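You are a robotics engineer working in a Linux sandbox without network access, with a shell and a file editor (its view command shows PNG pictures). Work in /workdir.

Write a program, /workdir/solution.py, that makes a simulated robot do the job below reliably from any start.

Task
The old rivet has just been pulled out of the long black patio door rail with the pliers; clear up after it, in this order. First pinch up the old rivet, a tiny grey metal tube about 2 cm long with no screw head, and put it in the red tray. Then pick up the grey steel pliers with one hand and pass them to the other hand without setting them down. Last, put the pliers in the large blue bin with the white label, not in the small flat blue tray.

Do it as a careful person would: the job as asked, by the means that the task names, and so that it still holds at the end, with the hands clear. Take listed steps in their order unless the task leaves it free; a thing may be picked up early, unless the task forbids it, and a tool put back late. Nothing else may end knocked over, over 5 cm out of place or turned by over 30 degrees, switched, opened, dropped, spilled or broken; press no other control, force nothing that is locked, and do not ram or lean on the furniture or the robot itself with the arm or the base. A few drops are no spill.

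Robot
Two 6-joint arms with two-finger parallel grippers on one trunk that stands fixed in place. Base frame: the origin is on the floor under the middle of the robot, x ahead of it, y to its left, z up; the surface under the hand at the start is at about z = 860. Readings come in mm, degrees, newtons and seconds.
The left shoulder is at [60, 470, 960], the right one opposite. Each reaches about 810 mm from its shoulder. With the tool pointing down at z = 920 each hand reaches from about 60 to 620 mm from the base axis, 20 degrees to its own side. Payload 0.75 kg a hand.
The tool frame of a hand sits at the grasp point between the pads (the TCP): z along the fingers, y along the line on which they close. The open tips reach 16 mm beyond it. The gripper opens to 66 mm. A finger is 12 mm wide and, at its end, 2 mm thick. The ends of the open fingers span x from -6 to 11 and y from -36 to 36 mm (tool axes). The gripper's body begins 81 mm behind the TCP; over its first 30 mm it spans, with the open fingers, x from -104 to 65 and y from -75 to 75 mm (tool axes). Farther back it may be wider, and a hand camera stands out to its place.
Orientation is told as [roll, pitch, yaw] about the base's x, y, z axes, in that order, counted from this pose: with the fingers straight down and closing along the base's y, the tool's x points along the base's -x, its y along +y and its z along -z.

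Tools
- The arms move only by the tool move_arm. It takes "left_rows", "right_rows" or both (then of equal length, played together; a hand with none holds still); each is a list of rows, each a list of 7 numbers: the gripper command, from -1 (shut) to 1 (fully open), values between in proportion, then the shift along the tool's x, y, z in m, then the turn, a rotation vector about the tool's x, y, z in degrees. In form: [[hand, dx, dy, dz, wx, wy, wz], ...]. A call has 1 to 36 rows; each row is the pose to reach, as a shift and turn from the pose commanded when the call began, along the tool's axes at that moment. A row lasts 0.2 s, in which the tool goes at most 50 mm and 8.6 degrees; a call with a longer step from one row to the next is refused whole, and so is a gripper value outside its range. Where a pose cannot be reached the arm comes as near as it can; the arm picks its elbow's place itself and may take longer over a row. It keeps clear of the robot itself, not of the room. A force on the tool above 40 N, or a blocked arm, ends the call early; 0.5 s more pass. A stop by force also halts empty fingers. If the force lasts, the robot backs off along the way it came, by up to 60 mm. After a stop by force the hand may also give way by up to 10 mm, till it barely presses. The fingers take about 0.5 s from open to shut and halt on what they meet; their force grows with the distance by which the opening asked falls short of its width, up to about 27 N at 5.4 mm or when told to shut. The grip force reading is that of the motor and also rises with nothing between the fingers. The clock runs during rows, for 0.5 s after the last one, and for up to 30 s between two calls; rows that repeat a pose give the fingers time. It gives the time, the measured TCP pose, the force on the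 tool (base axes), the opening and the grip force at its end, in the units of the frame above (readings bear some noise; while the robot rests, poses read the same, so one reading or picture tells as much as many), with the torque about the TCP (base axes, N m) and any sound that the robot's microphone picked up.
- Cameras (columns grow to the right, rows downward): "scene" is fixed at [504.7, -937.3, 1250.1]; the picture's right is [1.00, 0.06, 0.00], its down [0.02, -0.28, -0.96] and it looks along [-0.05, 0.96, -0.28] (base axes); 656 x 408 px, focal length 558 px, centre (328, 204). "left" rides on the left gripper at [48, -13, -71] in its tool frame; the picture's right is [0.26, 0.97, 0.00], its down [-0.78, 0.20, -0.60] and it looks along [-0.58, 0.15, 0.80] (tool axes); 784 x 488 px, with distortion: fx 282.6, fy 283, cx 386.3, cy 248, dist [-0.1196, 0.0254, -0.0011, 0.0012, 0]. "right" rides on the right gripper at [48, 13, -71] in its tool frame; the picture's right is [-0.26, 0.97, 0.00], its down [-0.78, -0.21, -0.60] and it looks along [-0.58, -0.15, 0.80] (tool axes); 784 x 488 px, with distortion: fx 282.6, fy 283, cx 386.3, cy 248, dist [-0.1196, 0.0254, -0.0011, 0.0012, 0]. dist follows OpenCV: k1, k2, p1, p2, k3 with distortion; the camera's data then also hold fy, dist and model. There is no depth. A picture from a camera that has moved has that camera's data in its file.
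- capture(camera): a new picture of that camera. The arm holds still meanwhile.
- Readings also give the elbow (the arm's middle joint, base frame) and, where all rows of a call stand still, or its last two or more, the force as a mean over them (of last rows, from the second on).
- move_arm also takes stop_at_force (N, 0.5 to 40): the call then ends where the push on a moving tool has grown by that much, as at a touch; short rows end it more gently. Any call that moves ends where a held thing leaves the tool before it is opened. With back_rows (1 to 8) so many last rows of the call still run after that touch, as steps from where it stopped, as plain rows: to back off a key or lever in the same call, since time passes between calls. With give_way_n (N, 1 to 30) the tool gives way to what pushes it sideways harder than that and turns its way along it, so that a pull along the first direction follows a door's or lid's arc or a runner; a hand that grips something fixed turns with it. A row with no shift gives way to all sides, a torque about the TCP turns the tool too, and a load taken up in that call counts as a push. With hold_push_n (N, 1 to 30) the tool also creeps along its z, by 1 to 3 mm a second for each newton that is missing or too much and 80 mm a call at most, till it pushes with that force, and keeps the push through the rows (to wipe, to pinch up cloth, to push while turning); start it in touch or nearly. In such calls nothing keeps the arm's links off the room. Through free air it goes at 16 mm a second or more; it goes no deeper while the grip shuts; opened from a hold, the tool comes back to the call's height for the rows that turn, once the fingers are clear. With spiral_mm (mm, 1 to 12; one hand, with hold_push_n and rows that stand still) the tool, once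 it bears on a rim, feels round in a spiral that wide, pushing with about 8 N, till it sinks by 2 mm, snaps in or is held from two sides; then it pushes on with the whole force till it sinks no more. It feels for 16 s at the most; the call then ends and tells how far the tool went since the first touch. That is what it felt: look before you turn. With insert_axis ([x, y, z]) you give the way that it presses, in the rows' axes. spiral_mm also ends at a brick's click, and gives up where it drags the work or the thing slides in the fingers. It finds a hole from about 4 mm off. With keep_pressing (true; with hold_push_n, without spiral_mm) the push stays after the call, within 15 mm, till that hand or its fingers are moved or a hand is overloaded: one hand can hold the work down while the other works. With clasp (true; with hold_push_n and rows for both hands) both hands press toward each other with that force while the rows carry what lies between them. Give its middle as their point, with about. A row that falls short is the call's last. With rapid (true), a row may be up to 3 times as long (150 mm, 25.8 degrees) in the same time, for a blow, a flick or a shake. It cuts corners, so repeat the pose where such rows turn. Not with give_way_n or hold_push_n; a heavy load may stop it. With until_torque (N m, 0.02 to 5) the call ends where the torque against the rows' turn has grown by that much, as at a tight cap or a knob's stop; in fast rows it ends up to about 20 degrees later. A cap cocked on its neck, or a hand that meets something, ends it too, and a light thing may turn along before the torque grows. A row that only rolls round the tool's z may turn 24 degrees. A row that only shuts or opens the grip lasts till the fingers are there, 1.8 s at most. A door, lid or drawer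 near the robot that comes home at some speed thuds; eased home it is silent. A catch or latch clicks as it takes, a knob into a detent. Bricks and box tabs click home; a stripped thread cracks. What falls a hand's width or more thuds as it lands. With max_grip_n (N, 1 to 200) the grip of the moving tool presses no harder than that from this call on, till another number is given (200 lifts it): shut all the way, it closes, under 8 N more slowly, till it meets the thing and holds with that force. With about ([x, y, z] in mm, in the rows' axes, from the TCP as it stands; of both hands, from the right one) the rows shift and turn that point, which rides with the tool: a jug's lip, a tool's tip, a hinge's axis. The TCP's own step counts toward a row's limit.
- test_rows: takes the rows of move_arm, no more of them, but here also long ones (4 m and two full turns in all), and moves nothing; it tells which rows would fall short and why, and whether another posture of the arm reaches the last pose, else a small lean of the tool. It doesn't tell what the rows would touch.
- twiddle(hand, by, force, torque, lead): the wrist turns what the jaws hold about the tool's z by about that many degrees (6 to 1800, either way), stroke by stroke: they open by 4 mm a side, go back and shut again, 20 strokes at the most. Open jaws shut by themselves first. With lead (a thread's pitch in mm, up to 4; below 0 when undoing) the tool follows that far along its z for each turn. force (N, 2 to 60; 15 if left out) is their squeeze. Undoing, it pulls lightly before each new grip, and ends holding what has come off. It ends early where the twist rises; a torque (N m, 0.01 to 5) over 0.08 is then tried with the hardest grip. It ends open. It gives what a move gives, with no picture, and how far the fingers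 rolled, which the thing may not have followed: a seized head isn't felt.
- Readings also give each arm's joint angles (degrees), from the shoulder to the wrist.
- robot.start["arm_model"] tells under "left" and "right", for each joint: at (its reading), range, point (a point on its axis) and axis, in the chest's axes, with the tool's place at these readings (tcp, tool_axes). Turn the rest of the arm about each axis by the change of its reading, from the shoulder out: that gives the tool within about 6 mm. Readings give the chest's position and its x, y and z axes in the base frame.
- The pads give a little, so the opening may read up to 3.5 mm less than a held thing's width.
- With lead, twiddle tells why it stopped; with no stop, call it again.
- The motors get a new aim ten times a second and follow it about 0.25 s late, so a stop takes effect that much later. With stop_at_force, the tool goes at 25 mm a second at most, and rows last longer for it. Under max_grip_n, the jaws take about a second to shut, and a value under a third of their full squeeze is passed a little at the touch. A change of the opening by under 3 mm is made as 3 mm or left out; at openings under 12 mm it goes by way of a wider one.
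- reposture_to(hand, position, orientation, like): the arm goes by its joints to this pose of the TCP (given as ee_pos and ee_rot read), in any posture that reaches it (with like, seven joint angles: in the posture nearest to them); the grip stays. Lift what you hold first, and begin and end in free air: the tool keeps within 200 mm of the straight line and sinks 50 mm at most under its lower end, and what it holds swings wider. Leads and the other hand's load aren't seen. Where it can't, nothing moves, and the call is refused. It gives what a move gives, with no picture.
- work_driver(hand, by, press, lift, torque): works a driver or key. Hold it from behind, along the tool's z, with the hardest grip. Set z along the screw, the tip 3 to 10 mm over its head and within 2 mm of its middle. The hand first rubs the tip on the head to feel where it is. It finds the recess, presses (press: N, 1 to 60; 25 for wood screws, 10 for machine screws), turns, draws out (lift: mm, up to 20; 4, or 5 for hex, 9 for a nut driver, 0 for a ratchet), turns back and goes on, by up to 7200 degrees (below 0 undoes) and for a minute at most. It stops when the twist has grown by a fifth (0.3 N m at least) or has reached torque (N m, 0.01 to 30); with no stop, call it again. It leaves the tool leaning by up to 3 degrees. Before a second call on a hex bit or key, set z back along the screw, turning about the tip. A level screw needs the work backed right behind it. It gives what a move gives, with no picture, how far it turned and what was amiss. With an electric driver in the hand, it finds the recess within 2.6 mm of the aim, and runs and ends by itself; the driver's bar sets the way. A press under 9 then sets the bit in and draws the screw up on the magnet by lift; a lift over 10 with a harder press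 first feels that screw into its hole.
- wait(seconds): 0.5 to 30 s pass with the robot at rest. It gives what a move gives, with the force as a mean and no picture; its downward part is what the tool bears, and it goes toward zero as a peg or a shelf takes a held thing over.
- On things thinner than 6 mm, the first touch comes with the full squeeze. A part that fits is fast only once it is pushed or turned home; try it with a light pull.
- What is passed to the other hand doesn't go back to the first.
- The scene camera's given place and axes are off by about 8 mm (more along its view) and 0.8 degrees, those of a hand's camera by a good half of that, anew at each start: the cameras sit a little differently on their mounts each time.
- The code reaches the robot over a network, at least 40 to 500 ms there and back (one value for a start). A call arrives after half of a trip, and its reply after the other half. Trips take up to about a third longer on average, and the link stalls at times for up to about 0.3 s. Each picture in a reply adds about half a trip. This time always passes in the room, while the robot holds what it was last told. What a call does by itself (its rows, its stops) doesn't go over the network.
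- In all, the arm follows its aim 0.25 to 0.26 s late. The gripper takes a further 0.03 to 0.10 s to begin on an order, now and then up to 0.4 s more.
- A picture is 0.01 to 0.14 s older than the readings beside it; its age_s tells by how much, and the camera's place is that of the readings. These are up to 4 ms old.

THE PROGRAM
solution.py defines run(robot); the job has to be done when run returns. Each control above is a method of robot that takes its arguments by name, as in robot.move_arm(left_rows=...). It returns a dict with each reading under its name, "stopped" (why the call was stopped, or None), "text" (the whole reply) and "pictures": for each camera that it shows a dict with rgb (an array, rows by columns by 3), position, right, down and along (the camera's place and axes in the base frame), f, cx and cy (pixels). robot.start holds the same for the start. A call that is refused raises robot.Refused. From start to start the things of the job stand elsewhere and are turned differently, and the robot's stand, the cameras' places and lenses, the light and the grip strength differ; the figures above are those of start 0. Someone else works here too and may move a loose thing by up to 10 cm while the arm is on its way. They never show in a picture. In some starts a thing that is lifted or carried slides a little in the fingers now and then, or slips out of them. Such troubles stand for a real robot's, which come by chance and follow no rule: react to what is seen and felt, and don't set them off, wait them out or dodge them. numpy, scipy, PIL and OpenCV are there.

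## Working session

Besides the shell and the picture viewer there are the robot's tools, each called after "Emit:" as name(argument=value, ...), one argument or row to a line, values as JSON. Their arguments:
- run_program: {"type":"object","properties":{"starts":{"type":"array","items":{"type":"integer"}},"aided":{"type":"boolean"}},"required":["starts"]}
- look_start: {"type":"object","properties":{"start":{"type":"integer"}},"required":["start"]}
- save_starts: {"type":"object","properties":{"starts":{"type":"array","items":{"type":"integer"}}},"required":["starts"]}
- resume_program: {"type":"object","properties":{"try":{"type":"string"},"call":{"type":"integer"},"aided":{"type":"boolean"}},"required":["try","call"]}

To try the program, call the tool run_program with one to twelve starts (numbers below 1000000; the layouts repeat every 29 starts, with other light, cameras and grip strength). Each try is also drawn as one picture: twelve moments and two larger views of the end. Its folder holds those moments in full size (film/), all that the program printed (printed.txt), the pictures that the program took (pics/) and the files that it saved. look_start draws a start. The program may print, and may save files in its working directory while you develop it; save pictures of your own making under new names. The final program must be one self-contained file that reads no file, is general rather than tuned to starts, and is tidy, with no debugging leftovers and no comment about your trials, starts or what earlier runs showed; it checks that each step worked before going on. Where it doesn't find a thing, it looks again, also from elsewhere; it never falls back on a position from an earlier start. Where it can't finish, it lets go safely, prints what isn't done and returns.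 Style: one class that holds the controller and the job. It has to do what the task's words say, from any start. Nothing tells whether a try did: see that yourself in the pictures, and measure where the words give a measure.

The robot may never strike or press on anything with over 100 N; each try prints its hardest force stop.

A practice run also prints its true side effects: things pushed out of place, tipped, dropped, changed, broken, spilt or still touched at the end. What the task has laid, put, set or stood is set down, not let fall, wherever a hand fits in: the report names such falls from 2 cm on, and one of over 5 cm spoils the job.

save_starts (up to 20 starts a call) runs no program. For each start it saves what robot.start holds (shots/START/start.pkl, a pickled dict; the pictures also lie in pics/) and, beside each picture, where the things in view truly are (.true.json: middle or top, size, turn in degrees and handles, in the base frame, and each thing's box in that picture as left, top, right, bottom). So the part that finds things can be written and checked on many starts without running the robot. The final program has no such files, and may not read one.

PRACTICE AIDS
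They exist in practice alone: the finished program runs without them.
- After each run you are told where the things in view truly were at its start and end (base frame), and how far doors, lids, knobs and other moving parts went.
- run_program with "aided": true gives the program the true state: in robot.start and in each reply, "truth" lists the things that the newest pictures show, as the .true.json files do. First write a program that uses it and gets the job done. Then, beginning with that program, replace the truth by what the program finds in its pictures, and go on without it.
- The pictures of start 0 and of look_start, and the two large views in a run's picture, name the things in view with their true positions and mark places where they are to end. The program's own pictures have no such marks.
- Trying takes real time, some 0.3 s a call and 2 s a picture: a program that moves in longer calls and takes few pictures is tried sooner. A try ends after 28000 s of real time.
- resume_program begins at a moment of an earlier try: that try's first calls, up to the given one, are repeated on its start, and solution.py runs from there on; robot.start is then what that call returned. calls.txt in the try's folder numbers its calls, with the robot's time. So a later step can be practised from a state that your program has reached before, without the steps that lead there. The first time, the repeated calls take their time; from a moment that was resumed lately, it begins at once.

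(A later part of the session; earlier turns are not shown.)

View /workdir/dev/scene_6.png

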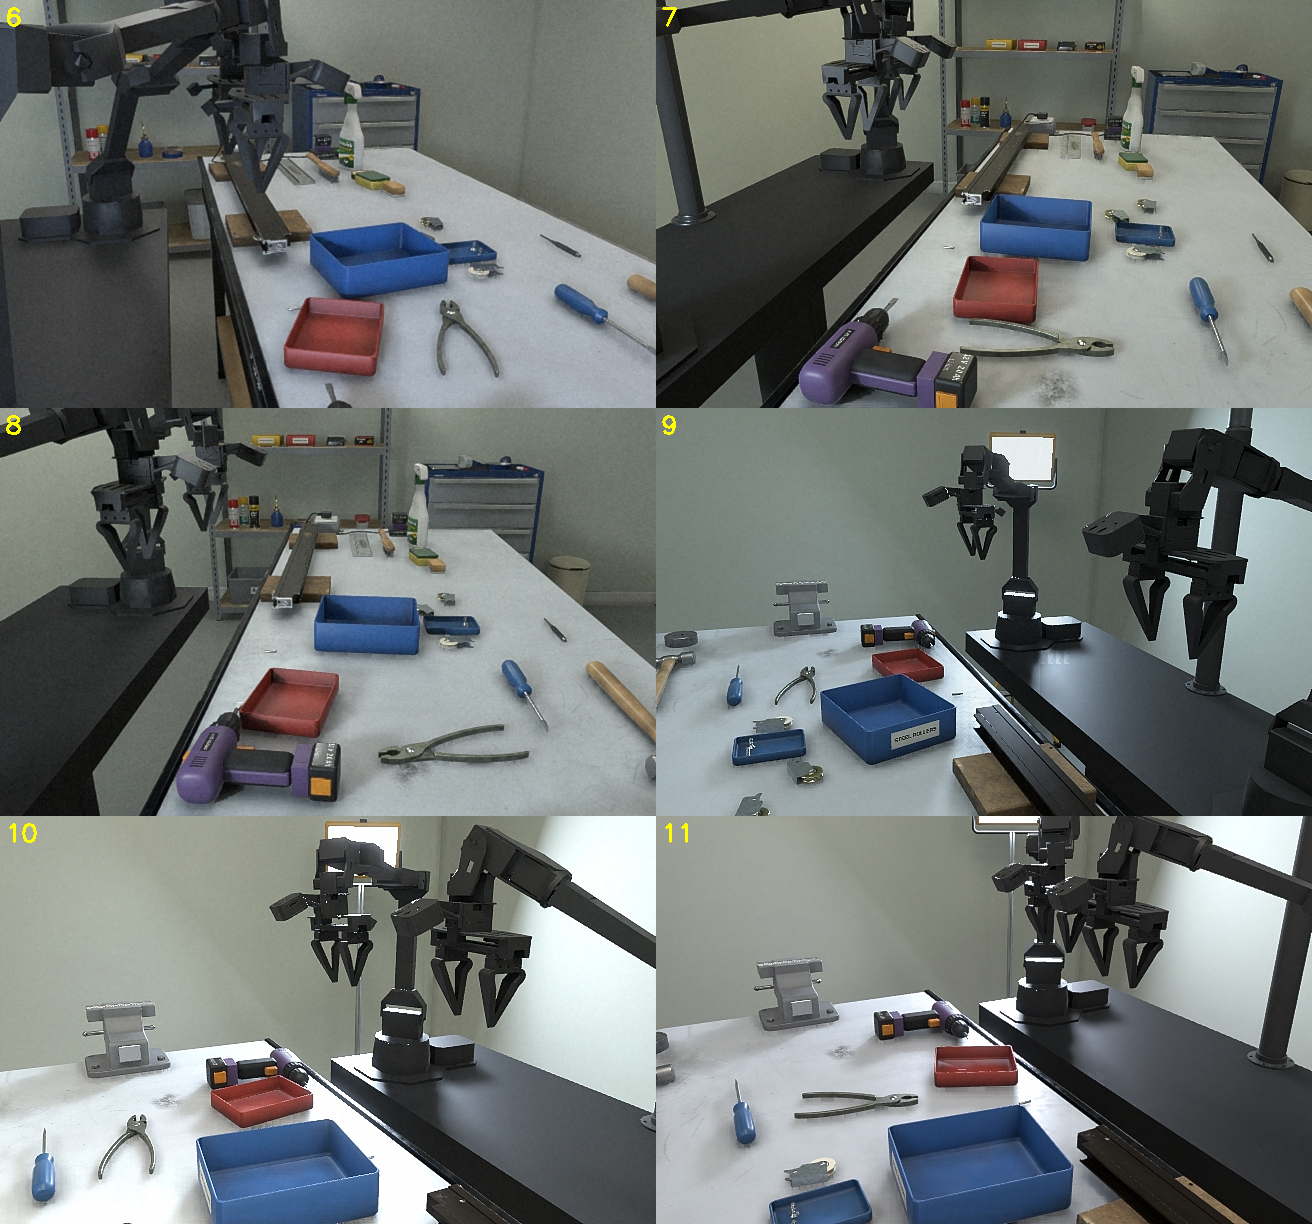

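View /workdir/dev/scene_12.png

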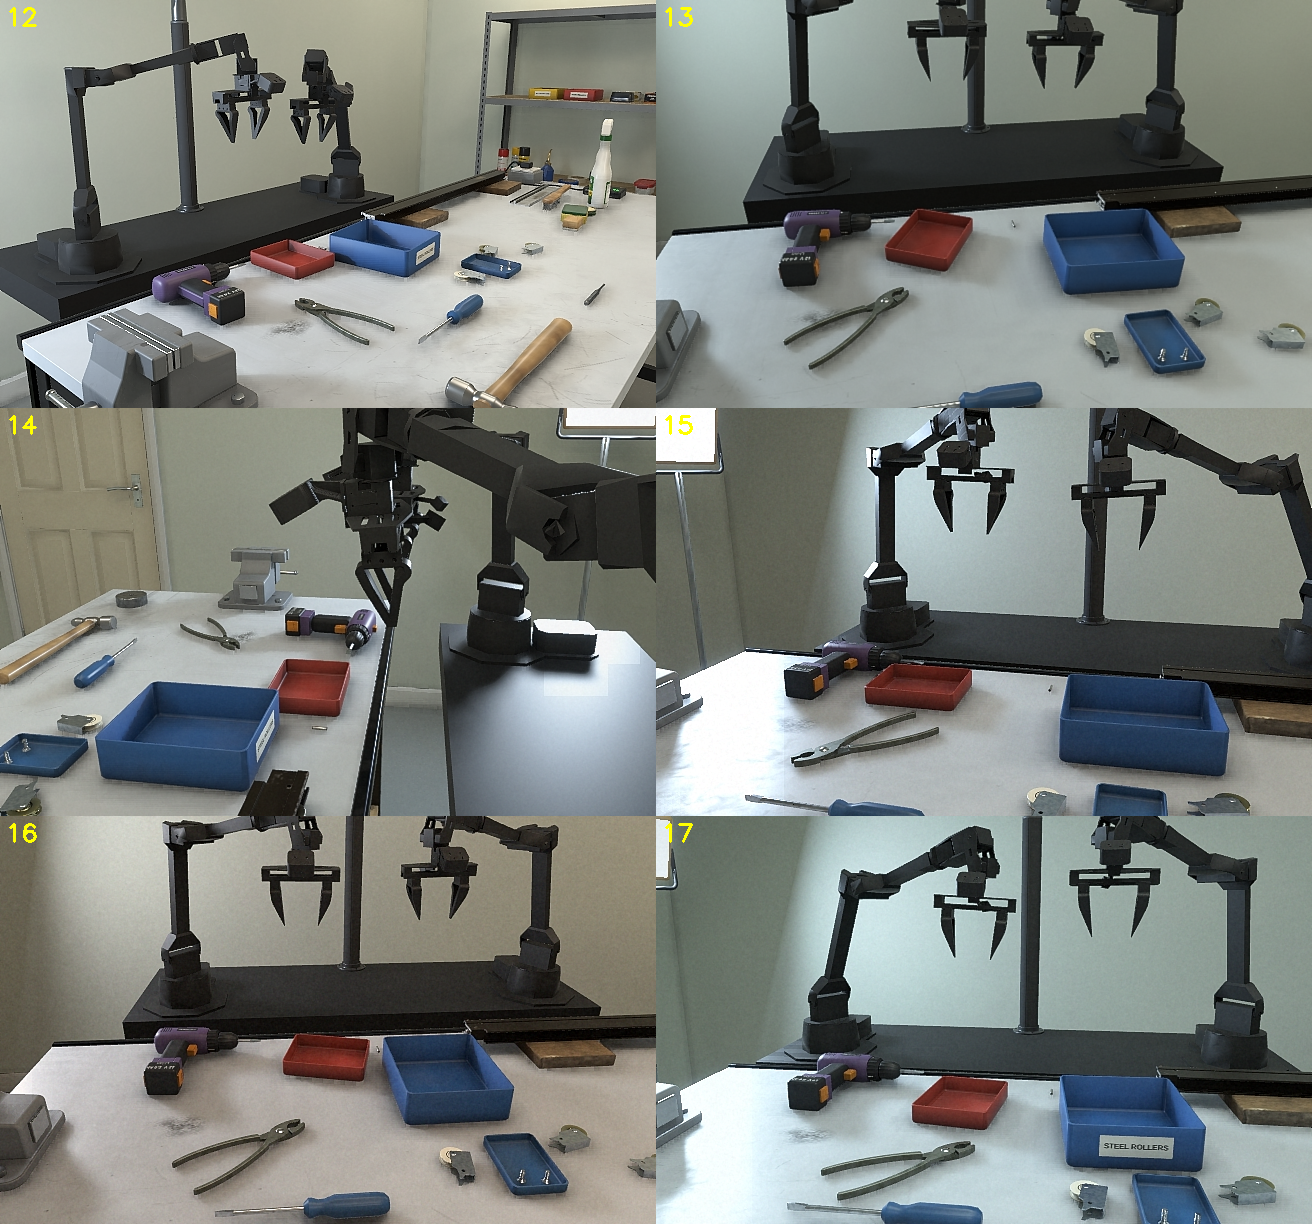

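```bash
cd /workdir; python3 -c "
import cv2, numpy as np
ims=[]
for s in (1,10,16):
    r=[]
    for c in ('right','left'):
        im=cv2.imread(f'shots/{s}/pics/000_{c}.png')
        cv2.putText(im,str(s)+c,(5,25),0,0.8,(0,255,255),2)
        r.append(im)
    ims.append(np.hstack(r))
cv2.imwrite(f'dev/h.png',np.vstack(ims))
"
```

```text
(no output)
```

View /workdir/dev/h.png

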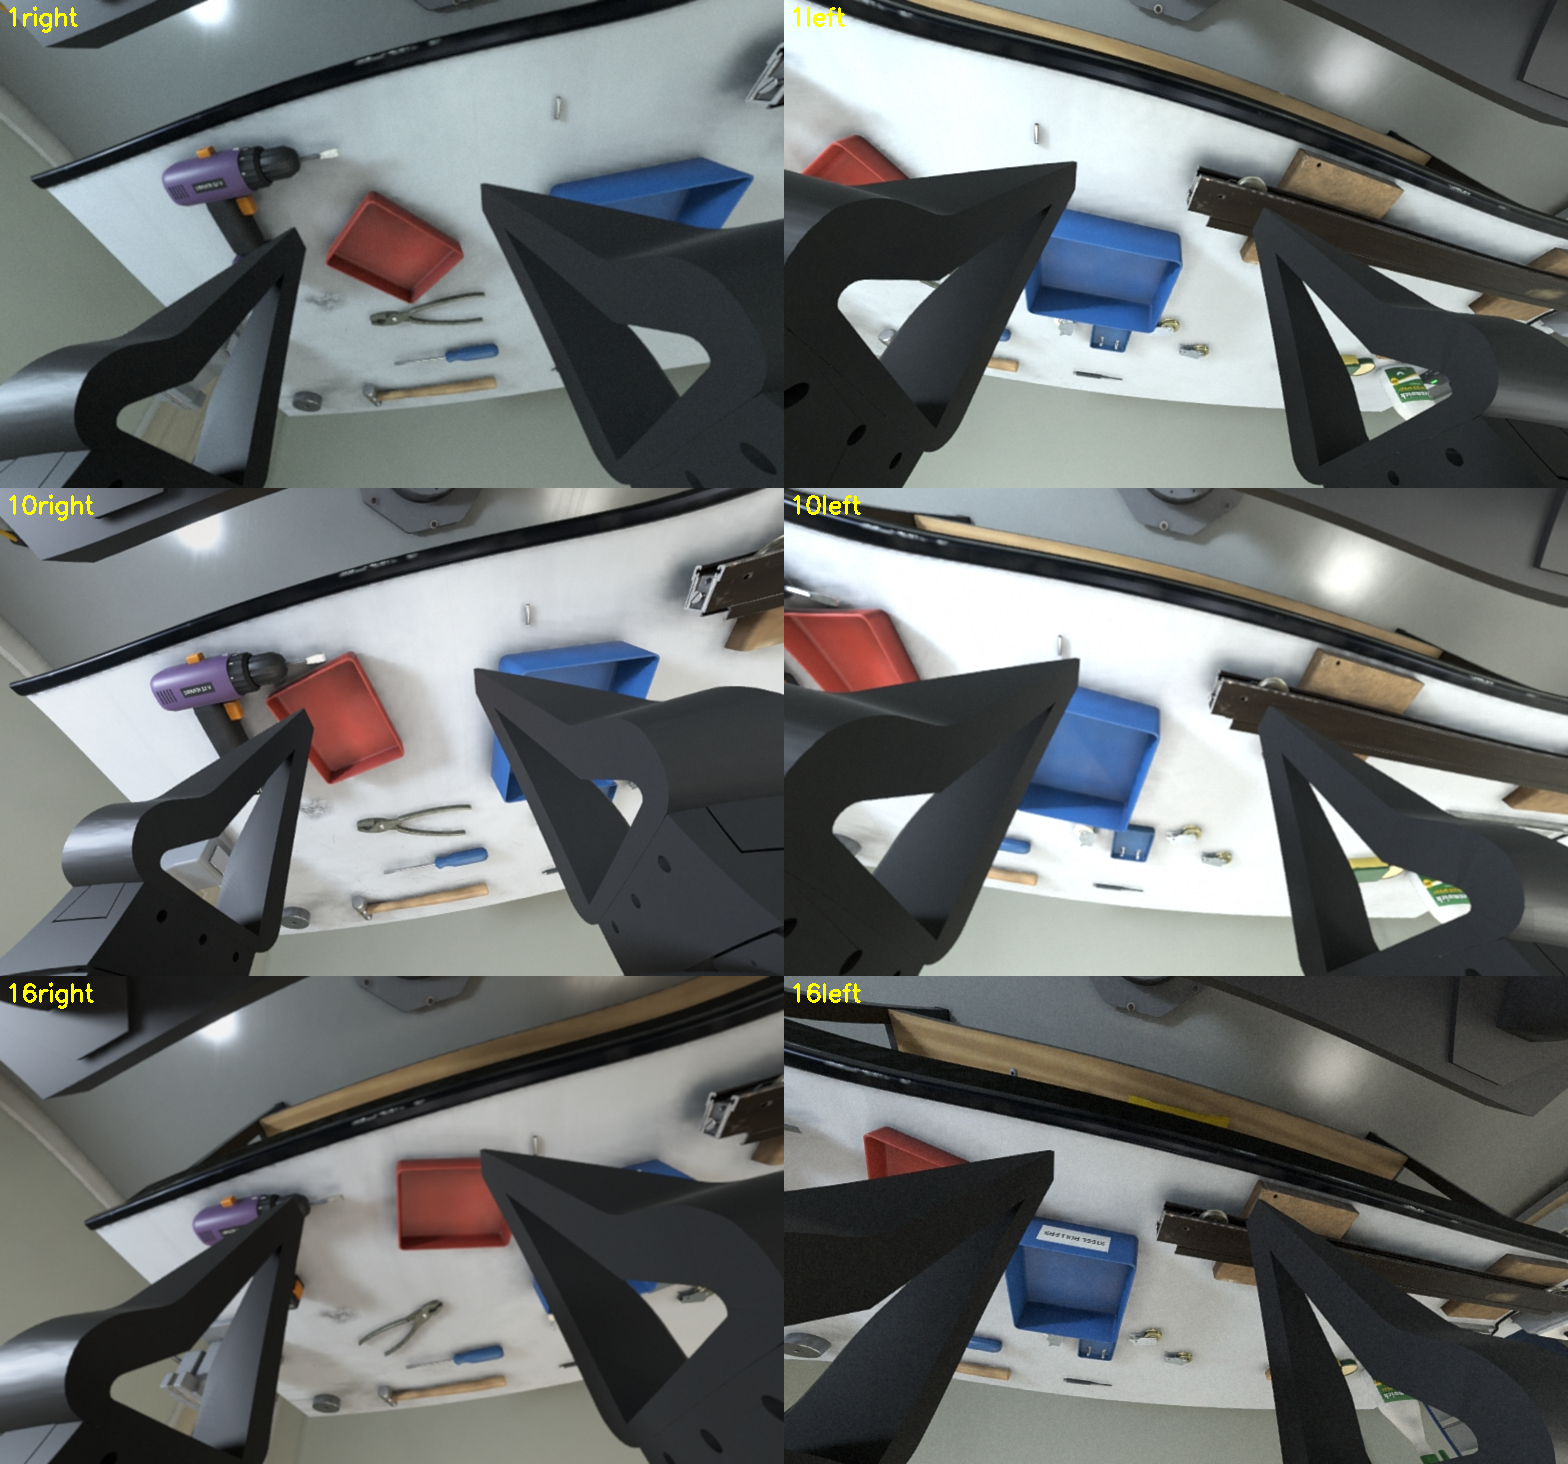

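Emit:
save_starts(
  starts=[20,21,22,23,24,25,26,27,28,29,30,58],
)

```text
shots/20: start.pkl, pics/000_scene.true.json, pics/000_right.true.json, pics/000_left.true.json
shots/21: start.pkl, pics/000_scene.true.json, pics/000_right.true.json, pics/000_left.true.json
shots/22: start.pkl, pics/000_scene.true.json, pics/000_right.true.json, pics/000_left.true.json
shots/23: start.pkl, pics/000_scene.true.json, pics/000_right.true.json, pics/000_left.true.json
shots/24: start.pkl, pics/000_scene.true.json, pics/000_right.true.json, pics/000_left.true.json
shots/25: start.pkl, pics/000_scene.true.json, pics/000_right.true.json, pics/000_left.true.json
shots/26: start.pkl, pics/000_scene.true.json, pics/000_right.true.json, pics/000_left.true.json
shots/27: start.pkl, pics/000_scene.true.json, pics/000_right.true.json, pics/000_left.true.json
shots/28: start.pkl, pics/000_scene.true.json, pics/000_right.true.json, pics/000_left.true.json
shots/29: start.pkl, pics/000_scene.true.json, pics/000_right.true.json, pics/000_left.true.json
shots/30: start.pkl, pics/000_scene.true.json, pics/000_right.true.json, pics/000_left.true.json
shots/58: start.pkl, pics/000_scene.true.json, pics/000_right.true.json, pics/000_left.true.json
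```

```bash
cd /workdir; cat > dev/common.py <<'E'
import pickle, json, numpy as np
from scipy.spatial.transform import Rotation as Rot
R0=np.diag([-1.,1,-1])
def toolR(rpy): return Rot.from_euler('xyz',rpy,degrees=True).as_matrix()@R0
def load(s):
    st=pickle.load(open(f'/workdir/shots/{s}/start.pkl','rb'))
    T={}
    for c in ('scene','left','right'):
        for t in json.load(open(f'/workdir/shots/{s}/pics/000_{c}.true.json'))['things']:
            T[t['name']]=t
    return st,T
E
cd dev; python3 -c "
from common import *
np.set_printoptions(precision=2,suppress=True)
for s in list(range(31))+[58]:
    st,T=load(s)
    def f(n):
        t=T.get(n)
        return (*map(int,t['centre'][:2]),int(t['yaw'])) if t else None
    p=T['slip-joint pliers']; a=np.radians(p['yaw']); g=np.array(p['centre'][:2])+40*np.array([np.cos(a),np.sin(a)])
    d=g-[60,-470]; rel=(p['yaw']-np.degrees(np.arctan2(d[1],d[0]))+180)%360-180
    b=np.array(T['blue roller bin']['centre'][:2])-[60,470]
    R=toolR(st['right_ee_rot']); c=st['pictures']['right']
    R2=toolR(st['left_ee_rot']); c2=st['pictures']['left']
    print(s,'riv',f('old hollow rivet'),'tray',f('red scrap tray'),'pl',f('slip-joint pliers'),'bin',f('blue roller bin'),'| reach %.0f rel %.0f bin %.0f'%(np.linalg.norm(d),rel,np.linalg.norm(b)), np.round(R.T@(c['position']-st['right_ee_pos'])),R.T@c['along'],np.round(R2.T@(c2['position']-st['left_ee_pos'])),c['f'])
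"
```

```text
0 riv (370, -30, -90) tray (428, -235, 95) pl (610, -294, -165) bin (510, -7, 151) | reach 538 rel 177 bin 656 [ 48.  12. -71.] [-0.58 -0.15  0.8 ] [ 48. -14. -71.] 282.6
1 riv (370, -80, -90) tray (512, -291, -138) pl (656, -268, -88) bin (546, 18, 0) | reach 619 rel -103 bin 664 [ 49.  13. -71.] [-0.58 -0.15  0.8 ] [ 49. -12. -71.] 282.6
2 riv (370, -30, -90) tray (399, -164, 132) pl (605, -193, 68) bin (543, 74, -9) | reach 642 rel 39 bin 625 [ 48.  13. -71.] [-0.58 -0.15  0.8 ] [ 48. -12. -71.] 282.6
3 riv (370, -80, -90) tray (396, -200, 26) pl (704, -307, 114) bin (548, 13, -1) | reach 659 rel 96 bin 669 [ 48.  12. -71.] [-0.58 -0.15  0.8 ] [ 48. -14. -71.] 282.6
4 riv (370, 20, -90) tray (488, -149, -89) pl (675, -163, 139) bin (515, 87, -83) | reach 673 rel 109 bin 595 [ 49.  13. -71.] [-0.58 -0.15  0.8 ] [ 48. -12. -71.] 282.6
5 riv (370, 20, -90) tray (440, -164, 38) pl (601, -180, 103) bin (535, 119, -3) | reach 626 rel 71 bin 591 [ 47.  13. -71.] [-0.58 -0.16  0.8 ] [ 47. -13. -71.] 282.6
6 riv (370, -80, -90) tray (406, -191, 65) pl (588, -222, 77) bin (542, 21, 96) | reach 609 rel 49 bin 659 [ 47.  12. -71.] [-0.58 -0.15  0.8 ] [ 48. -13. -71.] 282.6
7 riv (420, -80, -90) tray (544, -230, -85) pl (619, -357, 9) bin (580, 0, -90) | reach 610 rel -2 bin 701 [ 48.  12. -71.] [-0.58 -0.15  0.8 ] [ 48. -13. -71.] 282.6
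8 riv (420, 120, -90) tray (483, -87, -100) pl (704, -181, -161) bin (607, 204, 87) | reach 666 rel 175 bin 608 [ 48.  12. -71.] [-0.58 -0.15  0.8 ] [ 48. -14. -71.] 282.6
9 riv (370, -80, -90) tray (440, -241, 99) pl (659, -223, -97) bin (539, 37, -163) | reach 629 rel -116 bin 646 [ 48.  12. -71.] [-0.58 -0.15  0.8 ] [ 49. -13. -71.] 282.6
10 riv (370, -80, -90) tray (448, -328, -169) pl (667, -270, -97) bin (518, -41, 85) | reach 623 rel -112 bin 686 [ 47.  13. -71.] [-0.58 -0.15  0.8 ] [ 47. -13. -71.] 282.6
11 riv (370, -30, -90) tray (394, -174, -23) pl (625, -139, 165) bin (540, 131, 82) | reach 627 rel 132 bin 588 [ 48.  12. -71.] [-0.58 -0.15  0.8 ] [ 48. -14. -71.] 282.6
12 riv None tray (441, -207, -2) pl (687, -344, -178) bin (571, -38, 95) | reach 600 rel 170 bin 721 [ 48.  12. -71.] [-0.58 -0.15  0.8 ] [ 49. -13. -71.] 282.6
13 riv None tray (467, -200, -28) pl (671, -326, 132) bin (578, 105, 176) | reach 610 rel 115 bin 634 [ 48.  12. -71.] [-0.58 -0.15  0.8 ] [ 48. -13. -71.] 282.6
14 riv (370, -30, -90) tray (406, -142, 90) pl (669, -372, 142) bin (530, 50, -90) | reach 590 rel 130 bin 630 [ 48.  12. -71.] [-0.58 -0.15  0.8 ] [ 48. -14. -71.] 282.6
15 riv (370, -30, -90) tray (442, -238, -89) pl (620, -257, -34) bin (529, 112, 3) | reach 623 rel -52 bin 590 [ 49.  13. -71.] [-0.58 -0.15  0.8 ] [ 48. -12. -71.] 282.6
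16 riv (420, -30, -90) tray (467, -136, -105) pl (727, -268, 130) bin (580, 50, -90) | reach 682 rel 110 bin 668 [ 48.  12. -71.] [-0.58 -0.15  0.8 ] [ 48. -13. -71.] 282.6
17 riv (370, 70, -90) tray (468, -73, -8) pl (680, -104, 135) bin (545, 172, 93) | reach 711 rel 101 bin 569 [ 47.  12. -71.] [-0.57 -0.15  0.8 ] [ 48. -13. -71.] 282.6
18 riv (370, -30, -90) tray (385, -186, 76) pl (597, -274, 11) bin (492, 36, 93) | reach 611 rel -8 bin 612 [ 49.  13. -71.] [-0.58 -0.15  0.8 ] [ 49. -12. -71.] 282.6
19 riv (420, -30, -90) tray (492, -251, 84) pl (695, -92, -149) bin (590, 123, -162) | reach 699 rel -180 bin 633 [ 47.  12. -71.] [-0.58 -0.16  0.8 ] [ 48. -14. -71.] 282.6
20 riv (370, -30, -90) tray (367, -150, 87) pl (579, -252, 174) bin (562, 18, 171) | reach 528 rel 149 bin 676 [ 46.  12. -66.] [-0.58 -0.15  0.8 ] [ 49. -12. -71.] 282.6
21 riv (370, -80, -90) tray (429, -291, -86) pl (700, -278, -112) bin (534, 79, 84) | reach 644 rel -126 bin 614 [ 48.  12. -71.] [-0.58 -0.15  0.8 ] [ 49. -13. -71.] 282.6
22 riv (370, -80, -90) tray (451, -180, 177) pl (579, -377, 112) bin (541, 6, 178) | reach 521 rel 98 bin 668 [ 47.  13. -71.] [-0.58 -0.15  0.8 ] [ 45. -13. -68.] 282.6
23 riv (370, -30, -90) tray (412, -168, -76) pl (669, -204, -175) bin (532, 71, 0) | reach 627 rel 160 bin 618 [ 48.  13. -71.] [-0.58 -0.15  0.8 ] [ 47. -12. -71.] 282.6
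24 riv (370, -80, -90) tray (434, -241, -86) pl (610, -312, -154) bin (541, 82, 92) | reach 533 rel -169 bin 618 [ 49.  13. -71.] [-0.58 -0.15  0.8 ] [ 49. -12. -71.] 282.6
25 riv (370, -80, -90) tray (383, -224, 174) pl (585, -223, 143) bin (529, -21, 85) | reach 563 rel 114 bin 679 [ 48.  12. -71.] [-0.58 -0.15  0.8 ] [ 49. -13. -71.] 282.6
26 riv (370, -30, -90) tray (432, -251, -82) pl (693, -236, -109) bin (530, 14, 81) | reach 650 rel -127 bin 655 [ 48.  12. -71.] [-0.58 -0.15  0.8 ] [ 48. -13. -71.] 282.6
27 riv (370, -30, -90) tray (417, -164, -168) pl (647, -152, 122) bin (549, 83, 172) | reach 666 rel 90 bin 624 [ 47.  13. -71.] [-0.58 -0.15  0.8 ] [ 48. -13. -71.] 282.6
28 riv (370, -80, -90) tray (433, -279, -100) pl (670, -362, -167) bin (554, 58, 180) | reach 580 rel -177 bin 643 [ 48.  13. -71.] [-0.58 -0.15  0.8 ] [ 48. -12. -71.] 282.6
29 riv (370, -30, -90) tray (428, -235, 95) pl (610, -294, -165) bin (510, -7, 151) | reach 538 rel 177 bin 656 [ 48.  13. -71.] [-0.58 -0.15  0.8 ] [ 48. -13. -71.] 282.6
30 riv (370, -80, -90) tray (512, -291, -138) pl (656, -268, -88) bin (546, 18, 0) | reach 619 rel -103 bin 664 [ 48.  14. -71.] [-0.58 -0.15  0.8 ] [ 48. -12. -71.] 282.6
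58 riv (370, -30, -90) tray (428, -235, 95) pl (610, -294, -165) bin (510, -7, 151) | reach 538 rel 177 bin 656 [ 48.  13. -71.] [-0.58 -0.15  0.8 ] [ 47. -13. -71.] 282.6
```

```bash
cd /workdir; cat > dev/base.py <<'E'
import pickle
import numpy as np
from scipy.spatial.transform import Rotation as Rot
np.set_printoptions(precision=1,suppress=True,linewidth=200)
R0=np.diag([-1.,1,-1])
def toolR(rpy): return Rot.from_euler('xyz',rpy,degrees=True).as_matrix()@R0
class B:
    def __init__(s,robot):
        s.r=robot; s.st=dict(robot.start); s.log=[]; s.grip={'left':1.,'right':1.}
        s.truth={t['name']:t for t in robot.start.get('truth',[])} if isinstance(robot.start.get('truth'),list) else robot.start.get('truth')
        s.keep('start',robot.start)
    def keep(s,tag,rep):
        for k,v in rep.items():
            if k!='pictures': s.st[k]=v
        s.log.append((tag,dict(rep)))
        return rep
    def save(s): pickle.dump(s.log,open('log.pkl','wb'))
    def pose(s,h): return np.array(s.st[h+'_ee_pos'],float),toolR(s.st[h+'_ee_rot'])
    def rows(s,h,p,R,step=35,turn=7,n=None):
        p0,Rc=s.pose(h)
        d=Rc.T@(np.array(p,float)-p0); w=Rot.from_matrix(Rc.T@R).as_rotvec(degrees=True)
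        n=n or int(max(1,np.ceil(np.linalg.norm(d)/step),np.ceil(np.linalg.norm(w)/turn)))
        return [[s.grip[h],*(d*k/n/1000),*(w*k/n)] for k in range(1,n+1)]
    def go(s,h,p,R,grip=None,hold=1,step=35,turn=7,**kw):
        if grip is not None: s.grip[h]=grip
        rows=s.rows(h,p,R,step,turn); rows+= [rows[-1]]*hold
        rep=s.keep('go',s.r.move_arm(**{h+'_rows':[[float(x) for x in r] for r in rows]},**kw))
        s.show(h,rep,np.array(p,float)); return rep
    def shift(s,h,d,grip=None,n=1,hold=1,**kw):
        if grip is not None: s.grip[h]=grip
        d=s.pose(h)[1].T@np.array(d,float)/1000
        rows=[[s.grip[h],*(d*k/n),0,0,0] for k in range(1,n+1)]; rows+=[rows[-1]]*hold
        rep=s.keep('shift',s.r.move_arm(**{h+'_rows':[[float(x) for x in r] for r in rows]},**kw))
        s.show(h,rep); return rep
    def show(s,h,rep,p=None):
        print(len(s.log)-1,'t',rep['time_s'],h,'want',p,'pos',rep[h+'_ee_pos'],'rot',rep[h+'_ee_rot'],'F',rep[h+'_contact_force'],'w',rep[h+'_grip_width'],rep[h+'_grip_force'],rep['stopped'],list(rep.get('pictures',{})))
    def cap(s,c): return s.keep('cap '+c,s.r.capture(camera=c))
def down(yaw=0,tilt=0,az=0):
    a=np.radians(az)
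    return Rot.from_rotvec(np.array([np.sin(a),-np.cos(a),0])*tilt,degrees=True).as_matrix()@toolR([0,0,yaw])
E
cat dev/base.py > solution.py; cat >> solution.py <<'E'
def run(robot):
    b=B(robot)
    print(robot.start.keys()); print(robot.start['truth'])
    print([m for m in dir(robot) if not m.startswith('_')])
    try:
        rep=b.go('right',[520,-300,1060],down(15))
        print(rep['text']); print(rep.keys())
        rep=b.cap('right'); print(rep['text']); print(rep.keys())
        b.go('right',[570,-300,980],down(15)); b.cap('right')
        b.go('right',[570,-300,930],down(15)); b.cap('right')
        b.go('right',[570,-300,930],down(15),grip=-1,hold=4); b.cap('right'); b.cap('scene')
        b.go('right',[370,-80,1050],down(0),grip=-0.2); 
        b.go('left',[300,250,1100],down(0)); 
        b.go('right',[370,-30,980],down(0)); b.cap('right')
        b.go('right',[370,-30,920],down(0)); b.cap('right')
        b.go('right',[370,-30,895],down(0)); b.cap('right')
        for i in range(12):
            b.shift('right',[0,0,-3])
        b.cap('right')
        b.shift('right',[0,0,0],grip=-1,hold=4); b.cap('right')
        for i in range(8):
            b.shift('right',[0,0,3])
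        b.shift('right',[0,0,40]); b.cap('right');b.cap('scene')
    finally:
        b.save()
E
```

```text
(no output)
```

Emit:
run_program(
  starts=[0],
  aided=true,
)

```text
start 0: the program ran to its end; ended at 38 s after 43 calls; force stops 1, the hardest at 40 N; side effects: rivet near is still touched; picture: runs/003_start0/film.png
truly, at the start (base frame, mm): old hollow rivet middle [370.0, -30.0, 862.0], turned -90.0 degrees; red scrap tray middle [428.0, -235.0, 875.0], turned 95.0 degrees; slip-joint pliers middle [610.0, -294.0, 866.0], turned -165.0 degrees; blue roller bin middle [510.0, -7.0, 890.0], turned 151.0 degrees; old slotted screw middle [379.0, 154.0, 898.0], turned 0.0 degrees; worn door roller middle [369.0, 192.0, 896.0], turned -91.0 degrees; worn wheel at the rail's vice end middle [359.0, 213.0, 897.0], turned to 0.0 degrees (shut 0.0, open 360.0); driver chuck middle [353.0, -328.0, 885.0], turned to -0.0 degrees (shut 0.0, open 360.0); torque collar middle [352.0, -356.0, 885.0], turned to 80.0 degrees (shut 0.0, open 240.0); direction switch middle [319.0, -406.0, 885.0], slid to 14.0 (shut 0.0, open 14.0); driver trigger middle [389.0, -394.0, 885.0], slid to -0.0 (shut 0.0, open 8.0); cordless driver middle [399.0, -420.0, 885.0], turned 86.0 degrees; deck board offcut middle [388.0, 334.0, 872.0], turned -90.0 degrees; orange front battery latch middle [493.0, -398.0, 885.0], turned to -0.0 degrees (shut 0.0, open 7.0); orange-latched battery middle [483.0, -426.0, 885.0], turned 86.0 degrees
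truly, at the end (base frame, mm): old hollow rivet middle [369.0, -41.0, 910.0], turned -88.0 degrees; red scrap tray middle [428.0, -235.0, 875.0], turned 95.0 degrees; slip-joint pliers middle [610.0, -294.0, 866.0], turned -165.0 degrees; blue roller bin middle [515.0, -1.0, 890.0], turned 149.0 degrees; old slotted screw middle [379.0, 154.0, 898.0], turned 0.0 degrees; worn wheel at the rail's vice end middle [359.0, 213.0, 897.0], turned to 0.0 degrees (shut 0.0, open 360.0); worn door roller middle [369.0, 192.0, 896.0], turned -91.0 degrees; deck board offcut middle [388.0, 334.0, 872.0], turned -90.0 degrees; driver chuck middle [353.0, -328.0, 885.0], turned to -0.0 degrees (shut 0.0, open 360.0); torque collar middle [352.0, -356.0, 885.0], turned to 80.0 degrees (shut 0.0, open 240.0); driver trigger middle [389.0, -394.0, 885.0], slid to -0.0 (shut 0.0, open 8.0); nylon roller wheel middle [715.0, 13.0, 867.0], turned to -0.0 degrees (shut 0.0, open 360.0); pliers handle middle [604.0, -321.0, 864.0], turned to 11.0 degrees (shut 0.0, open 26.0); new nylon roller middle [737.0, 18.0, 867.0], turned -10.0 degrees; cordless driver middle [399.0, -420.0, 885.0], turned 86.0 degrees; patio door rail middle [379.0, 570.0, 898.0], turned -90.0 degrees
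truly, parts that move: worn wheel at the rail's vice end turns from 0 (shut) to 360 (open) degrees: 0 at the start, 0 to 0 on the way, 0 at the end; driver chuck turns from 0 (shut) to 360 (open) degrees: -0 at the start, -0 to -0 on the way, -0 at the end; torque collar turns from 0 (shut) to 240 (open) degrees: 80 at the start, 80 to 80 on the way, 80 at the end; direction switch slides from 0 (shut) to 14 (open) mm: 14 at the start, 14 to 14 on the way, 14 at the end; driver trigger slides from 0 (shut) to 8 (open) mm: -0 at the start, -0 to -0 on the way, -0 at the end; orange front battery latch turns from 0 (shut) to 7 (open) degrees: -0 at the start, -0 to -0 on the way, -0 at the end; pliers handle turns from 0 (shut) to 26 (open) degrees: 11 at the start, 11 to 11 on the way, 11 at the end; nylon roller wheel turns from 0 (shut) to 360 (open) degrees: -0 at the start, -0 to -0 on the way, -0 at the end
ht want None pos [368.8, -30.7, 885.5] rot [0.1, 0.2, -0.3] F [4.5, 5.0, 5.2] w 25.9 0.1 None []
20 t 19.0 right want None pos [368.4, -30.8, 883.3] rot [0.1, 0.2, -0.3] F [3.9, 3.9, 5.4] w 25.9 0.0 None []
21 t 20.0 right want None pos [368.8, -30.6, 881.7] rot [0.2, 0.1, -0.3] F [1.2, 1.6, 5.1] w 25.9 0.1 None []
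22 t 21.0 right want None pos [369.1, -30.4, 879.0] rot [0.3, 0.1, -0.3] F [2.5, 2.9, 5.6] w 25.9 0.3 None []
23 t 22.0 right want None pos [369.0, -30.1, 876.4] rot [0.3, 0.1, -0.3] F [2.9, 2.6, 6.0] w 25.9 0.3 None []
24 t 23.0 right want None pos [368.3, -30.4, 874.6] rot [0.3, 0.1, -0.2] F [3.0, 3.4, 7.8] w 26.3 0.6 None []
25 t 23.9 right want None pos [368.4, -30.2, 874.5] rot [0.4, 0.0, -0.2] F [5.4, 6.8, 14.3] w 26.6 1.6 None []
26 t 24.9 right want None pos [368.4, -30.1, 874.6] rot [0.7, -0.2, -0.3] F [7.4, 9.6, 17.6] w 26.6 1.9 None []
27 t 25.9 right want None pos [368.5, -29.9, 874.6] rot [0.8, -0.2, -0.3] F [5.6, 6.6, 20.8] w 27.4 3.2 None []
28 t 26.9 right want None pos [368.6, -29.7, 874.3] rot [0.9, -0.3, -0.3] F [3.5, 4.7, 22.9] w 27.4 3.8 None []
29 t 27.9 right want None pos [368.7, -29.6, 874.3] rot [1.0, -0.4, -0.4] F [-0.3, 0.2, 25.1] w 27.8 4.8 None []
31 t 28.9 right want None pos [370.2, -33.2, 874.4] rot [0.6, -0.4, -0.6] F [-3.8, -5.7, -2.0] w 5.2 0.0 stopped in row 1 (right hand): the force on the tool passed its limit at 40 N (the readings are from after the stop); the commanded pose is now the measured one []
33 t 30.0 right want None pos [369.8, -34.0, 874.6] rot [0.3, -0.3, -0.5] F [-3.3, -5.3, -1.5] w 3.7 26.6 None []
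34 t 31.0 right want None pos [368.9, -34.8, 875.0] rot [0.1, -0.1, -0.5] F [-2.1, -1.9, -1.3] w 3.7 27.0 None []
35 t 32.0 right want None pos [368.6, -35.0, 876.2] rot [-0.1, 0.1, -0.5] F [-5.4, -8.1, -3.6] w 3.7 27.0 None []
36 t 32.9 right want None pos [368.3, -35.5, 877.1] rot [-0.3, 0.2, -0.5] F [-4.6, -6.2, -7.0] w 3.7 27.2 None []
37 t 33.9 right want None pos [369.0, -34.5, 880.7] rot [-0.1, 0.1, -0.5] F [-5.7, -8.3, -6.3] w 3.7 26.9 None []
38 t 34.9 right want None pos [369.0, -34.9, 881.9] rot [-0.3, 0.2, -0.5] F [-4.2, -6.9, -6.5] w 3.7 27.1 None []
39 t 35.9 right want None pos [368.9, -34.9, 884.6] rot [-0.5, 0.3, -0.5] F [-3.4, -2.8, -7.4] w 3.7 26.9 None []
40 t 36.9 right want None pos [368.9, -35.0, 884.9] rot [-0.5, 0.3, -0.5] F [5.6, 8.0, -5.6] w 3.7 26.7 None []
41 t 37.9 right want None pos [368.1, -35.8, 921.0] rot [-0.8, 0.6, -0.5] F [-0.9, -1.8, -7.5] w 3.7 26.7 None []
```

```bash
cd /workdir/runs/003_start0; ls . pics; cut -c1-420 printed.txt | grep -v '^[23][0-9] t' | head -90
```

```text
.:
calls.txt
film
film.png
log.pkl
pics
printed.txt
solution.py

pics:
000_left.json
000_left.png
000_right.json
000_right.png
000_scene.json
000_scene.png
002_right.json
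002_right.png
004_right.json
004_right.png
007_right.json
007_right.png
009_right.json
009_right.png
010_scene.json
010_scene.png
015_right.json
015_right.png
017_right.json
017_right.png
019_right.json
019_right.png
034_right.json
034_right.png
036_right.json
036_right.png
048_right.json
048_right.png
049_scene.json
049_scene.png
dict_keys(['stopped', 'text', 'time_s', 'left_ee_pos', 'left_ee_rot', 'left_contact_force', 'left_moment', 'left_grip_width', 'left_grip_force', 'left_joint angles', 'left_elbow', 'right_ee_pos', 'right_ee_rot', 'right_contact_force', 'right_moment', 'right_grip_width', 'right_grip_force', 'right_joint angles', 'right_elbow', 'chest position', 'chest axes', 'truth', 'pictures', 'arm_model'])
[{'name': 'old hollow rivet', 'centre': [370.0, -30.0, 862.0], 'size': [5.0, 5.0, 23.0], 'yaw': -90.0, 'tilt': 90, 'foot_top_z': [860.0, 865.0]}, {'name': 'red scrap tray', 'centre': [428.0, -235.0, 875.0], 'size': [150.0, 120.0, 30.0], 'yaw': 95.0, 'tilt': 0, 'foot_top_z': [860.0, 890.0]}, {'name': 'slip-joint pliers', 'centre': [610.0, -294.0, 866.0], 'size': [198.0, 40.0, 12.0], 'yaw': -165.0, 'tilt': 0, 'foot_top
['Refused', 'start']
1 t 2.4 right want [ 520. -300. 1060.] pos [518.4, -301.3, 1060.1] rot [0.3, -0.1, 14.9] F [-21.6, -8.0, -11.5] w 65.9 0.0 None []
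time_s: 2.4
left_ee_pos: [280.0, 75.9, 1105.5]
left_ee_rot: [0.7, 0.3, 0.0]
left_contact_force: [0.9, 0.0, 0.9]
left_moment: [-0.14, -0.07, -0.03]
left_grip_width: 65.9
left_grip_force: 0.2
left_joint angles: [60.8, 22.0, 0.0, 50.6, 0.0, 108.1, 60.7]
left_elbow: [142.1, 324.0, 1216.0]
right_ee_pos: [518.4, -301.3, 1060.1]
right_ee_rot: [0.3, -0.1, 14.9]
right_contact_force: [-21.6, -8.0, -11.5]
right_moment: [0.08, -0.47, -0.05]
right_grip_width: 65.9
right_grip_force: 0.0
right_joint angles: [20.1, 28.5, 0.0, 49.1, 0.3, 102.4, 5.3]
right_elbow: [243.1, -402.9, 1195.0]
right joints allow a turn about the tool's z of: [170.0, -180.0]
chest position: [0.1, 0.0, 960.1]
chest axes: [[1.0, 0.0, 0.0], [0.0, 1.0, 0.0], [0.0, 0.0, 1.0]]
dict_keys(['stopped', 'text', 'time_s', 'left_ee_pos', 'left_ee_rot', 'left_contact_force', 'left_moment', 'left_grip_width', 'left_grip_force', 'left_joint angles', 'left_elbow', 'right_ee_pos', 'right_ee_rot', 'right_contact_force', 'right_moment', 'right_grip_width', 'right_grip_force', 'right_joint angles', 'right_elbow', "right joints allow a turn about the tool's z of", 'chest position', 'chest axes', 'truth', 
taken
dict_keys(['stopped', 'text', 'taken', 'truth', 'pictures'])
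3 t 3.9 right want [ 570. -300.  980.] pos [568.6, -300.0, 978.5] rot [0.2, 0.6, 14.9] F [-23.5, -8.0, -5.1] w 65.9 0.0 None []
5 t 5.2 right want [ 570. -300.  930.] pos [573.9, -298.3, 932.6] rot [0.1, -0.3, 15.0] F [6.3, 1.6, 6.5] w 65.9 0.2 None []
7 t 6.9 right want [ 570. -300.  930.] pos [569.1, -300.7, 920.2] rot [-0.3, 0.9, 15.0] F [16.9, 4.8, 3.4] w 0.0 21.9 None []
10 t 10.2 right want [ 370.  -80. 1050.] pos [366.4, -81.5, 1048.2] rot [-0.1, -1.1, 0.2] F [-12.0, -16.2, -10.0] w 25.9 0.1 None []
11 t 12.1 left want [ 300.  250. 1100.] pos [300.3, 245.4, 1097.0] rot [0.3, 0.5, 0.0] F [10.7, -10.7, 8.8] w 65.9 0.1 None []
12 t 13.5 right want [370. -30. 980.] pos [370.1, -33.1, 985.0] rot [-0.5, -0.1, 0.2] F [-13.3, -20.1, -5.3] w 25.9 0.2 None []
14 t 14.8 right want [370. -30. 920.] pos [373.4, -25.5, 926.2] rot [0.4, -0.3, -0.2] F [2.9, 3.0, 5.3] w 25.9 0.1 None []
16 t 16.0 right want [370. -30. 895.] pos [368.4, -30.6, 889.7] rot [-0.1, 0.4, -0.3] F [4.5, 6.5, 5.2] w 25.9 0.1 None []
18 t 17.1 right want None pos [369.0, -30.5, 888.0] rot [0.0, 0.2, -0.3] F [3.2, 4.9, 5.5] w 25.9 0.0 None []
19 t 18.1 right want None pos [368.8, -30.7, 885.5] rot [0.1, 0.2, -0.3] F [4.5, 5.0, 5.2] w 25.9 0.1 None []
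40 t 36.9 right want None pos [368.9, -35.0, 884.9] rot [-0.5, 0.3, -0.5] F [5.6, 8.0, -5.6] w 3.7 26.7 None []
41 t 37.9 right want None pos [368.1, -35.8, 921.0] rot [-0.8, 0.6, -0.5] F [-0.9, -1.8, -7.5] w 3.7 26.7 None []
```

```bash
cd /workdir; cat > dev/mont.py <<'E'
import sys,cv2,numpy as np,os
out=sys.argv[1]; ncol=int(sys.argv[2]); sc=float(sys.argv[3]); fs=sys.argv[4:]
ims=[]
for f in fs:
    im=cv2.imread(f); im=cv2.resize(im,(int(784*sc),int(488*sc)),interpolation=cv2.INTER_AREA)
    cv2.putText(im,os.path.basename(f)[:-4],(5,18),0,0.55,(0,255,255),1,cv2.LINE_AA); ims.append(im)
while len(ims)%ncol: ims.append(np.zeros_like(ims[0]))
cv2.imwrite(out,np.vstack([np.hstack(ims[i:i+ncol]) for i in range(0,len(ims),ncol)]))
E
cd runs/003_start0/pics; python3 /workdir/dev/mont.py /workdir/dev/m.png 2 1 002_right.png 004_right.png 007_right.png 009_right.png 015_right.png 019_right.png 034_right.png 048_right.png
```

```text
(no output)
```

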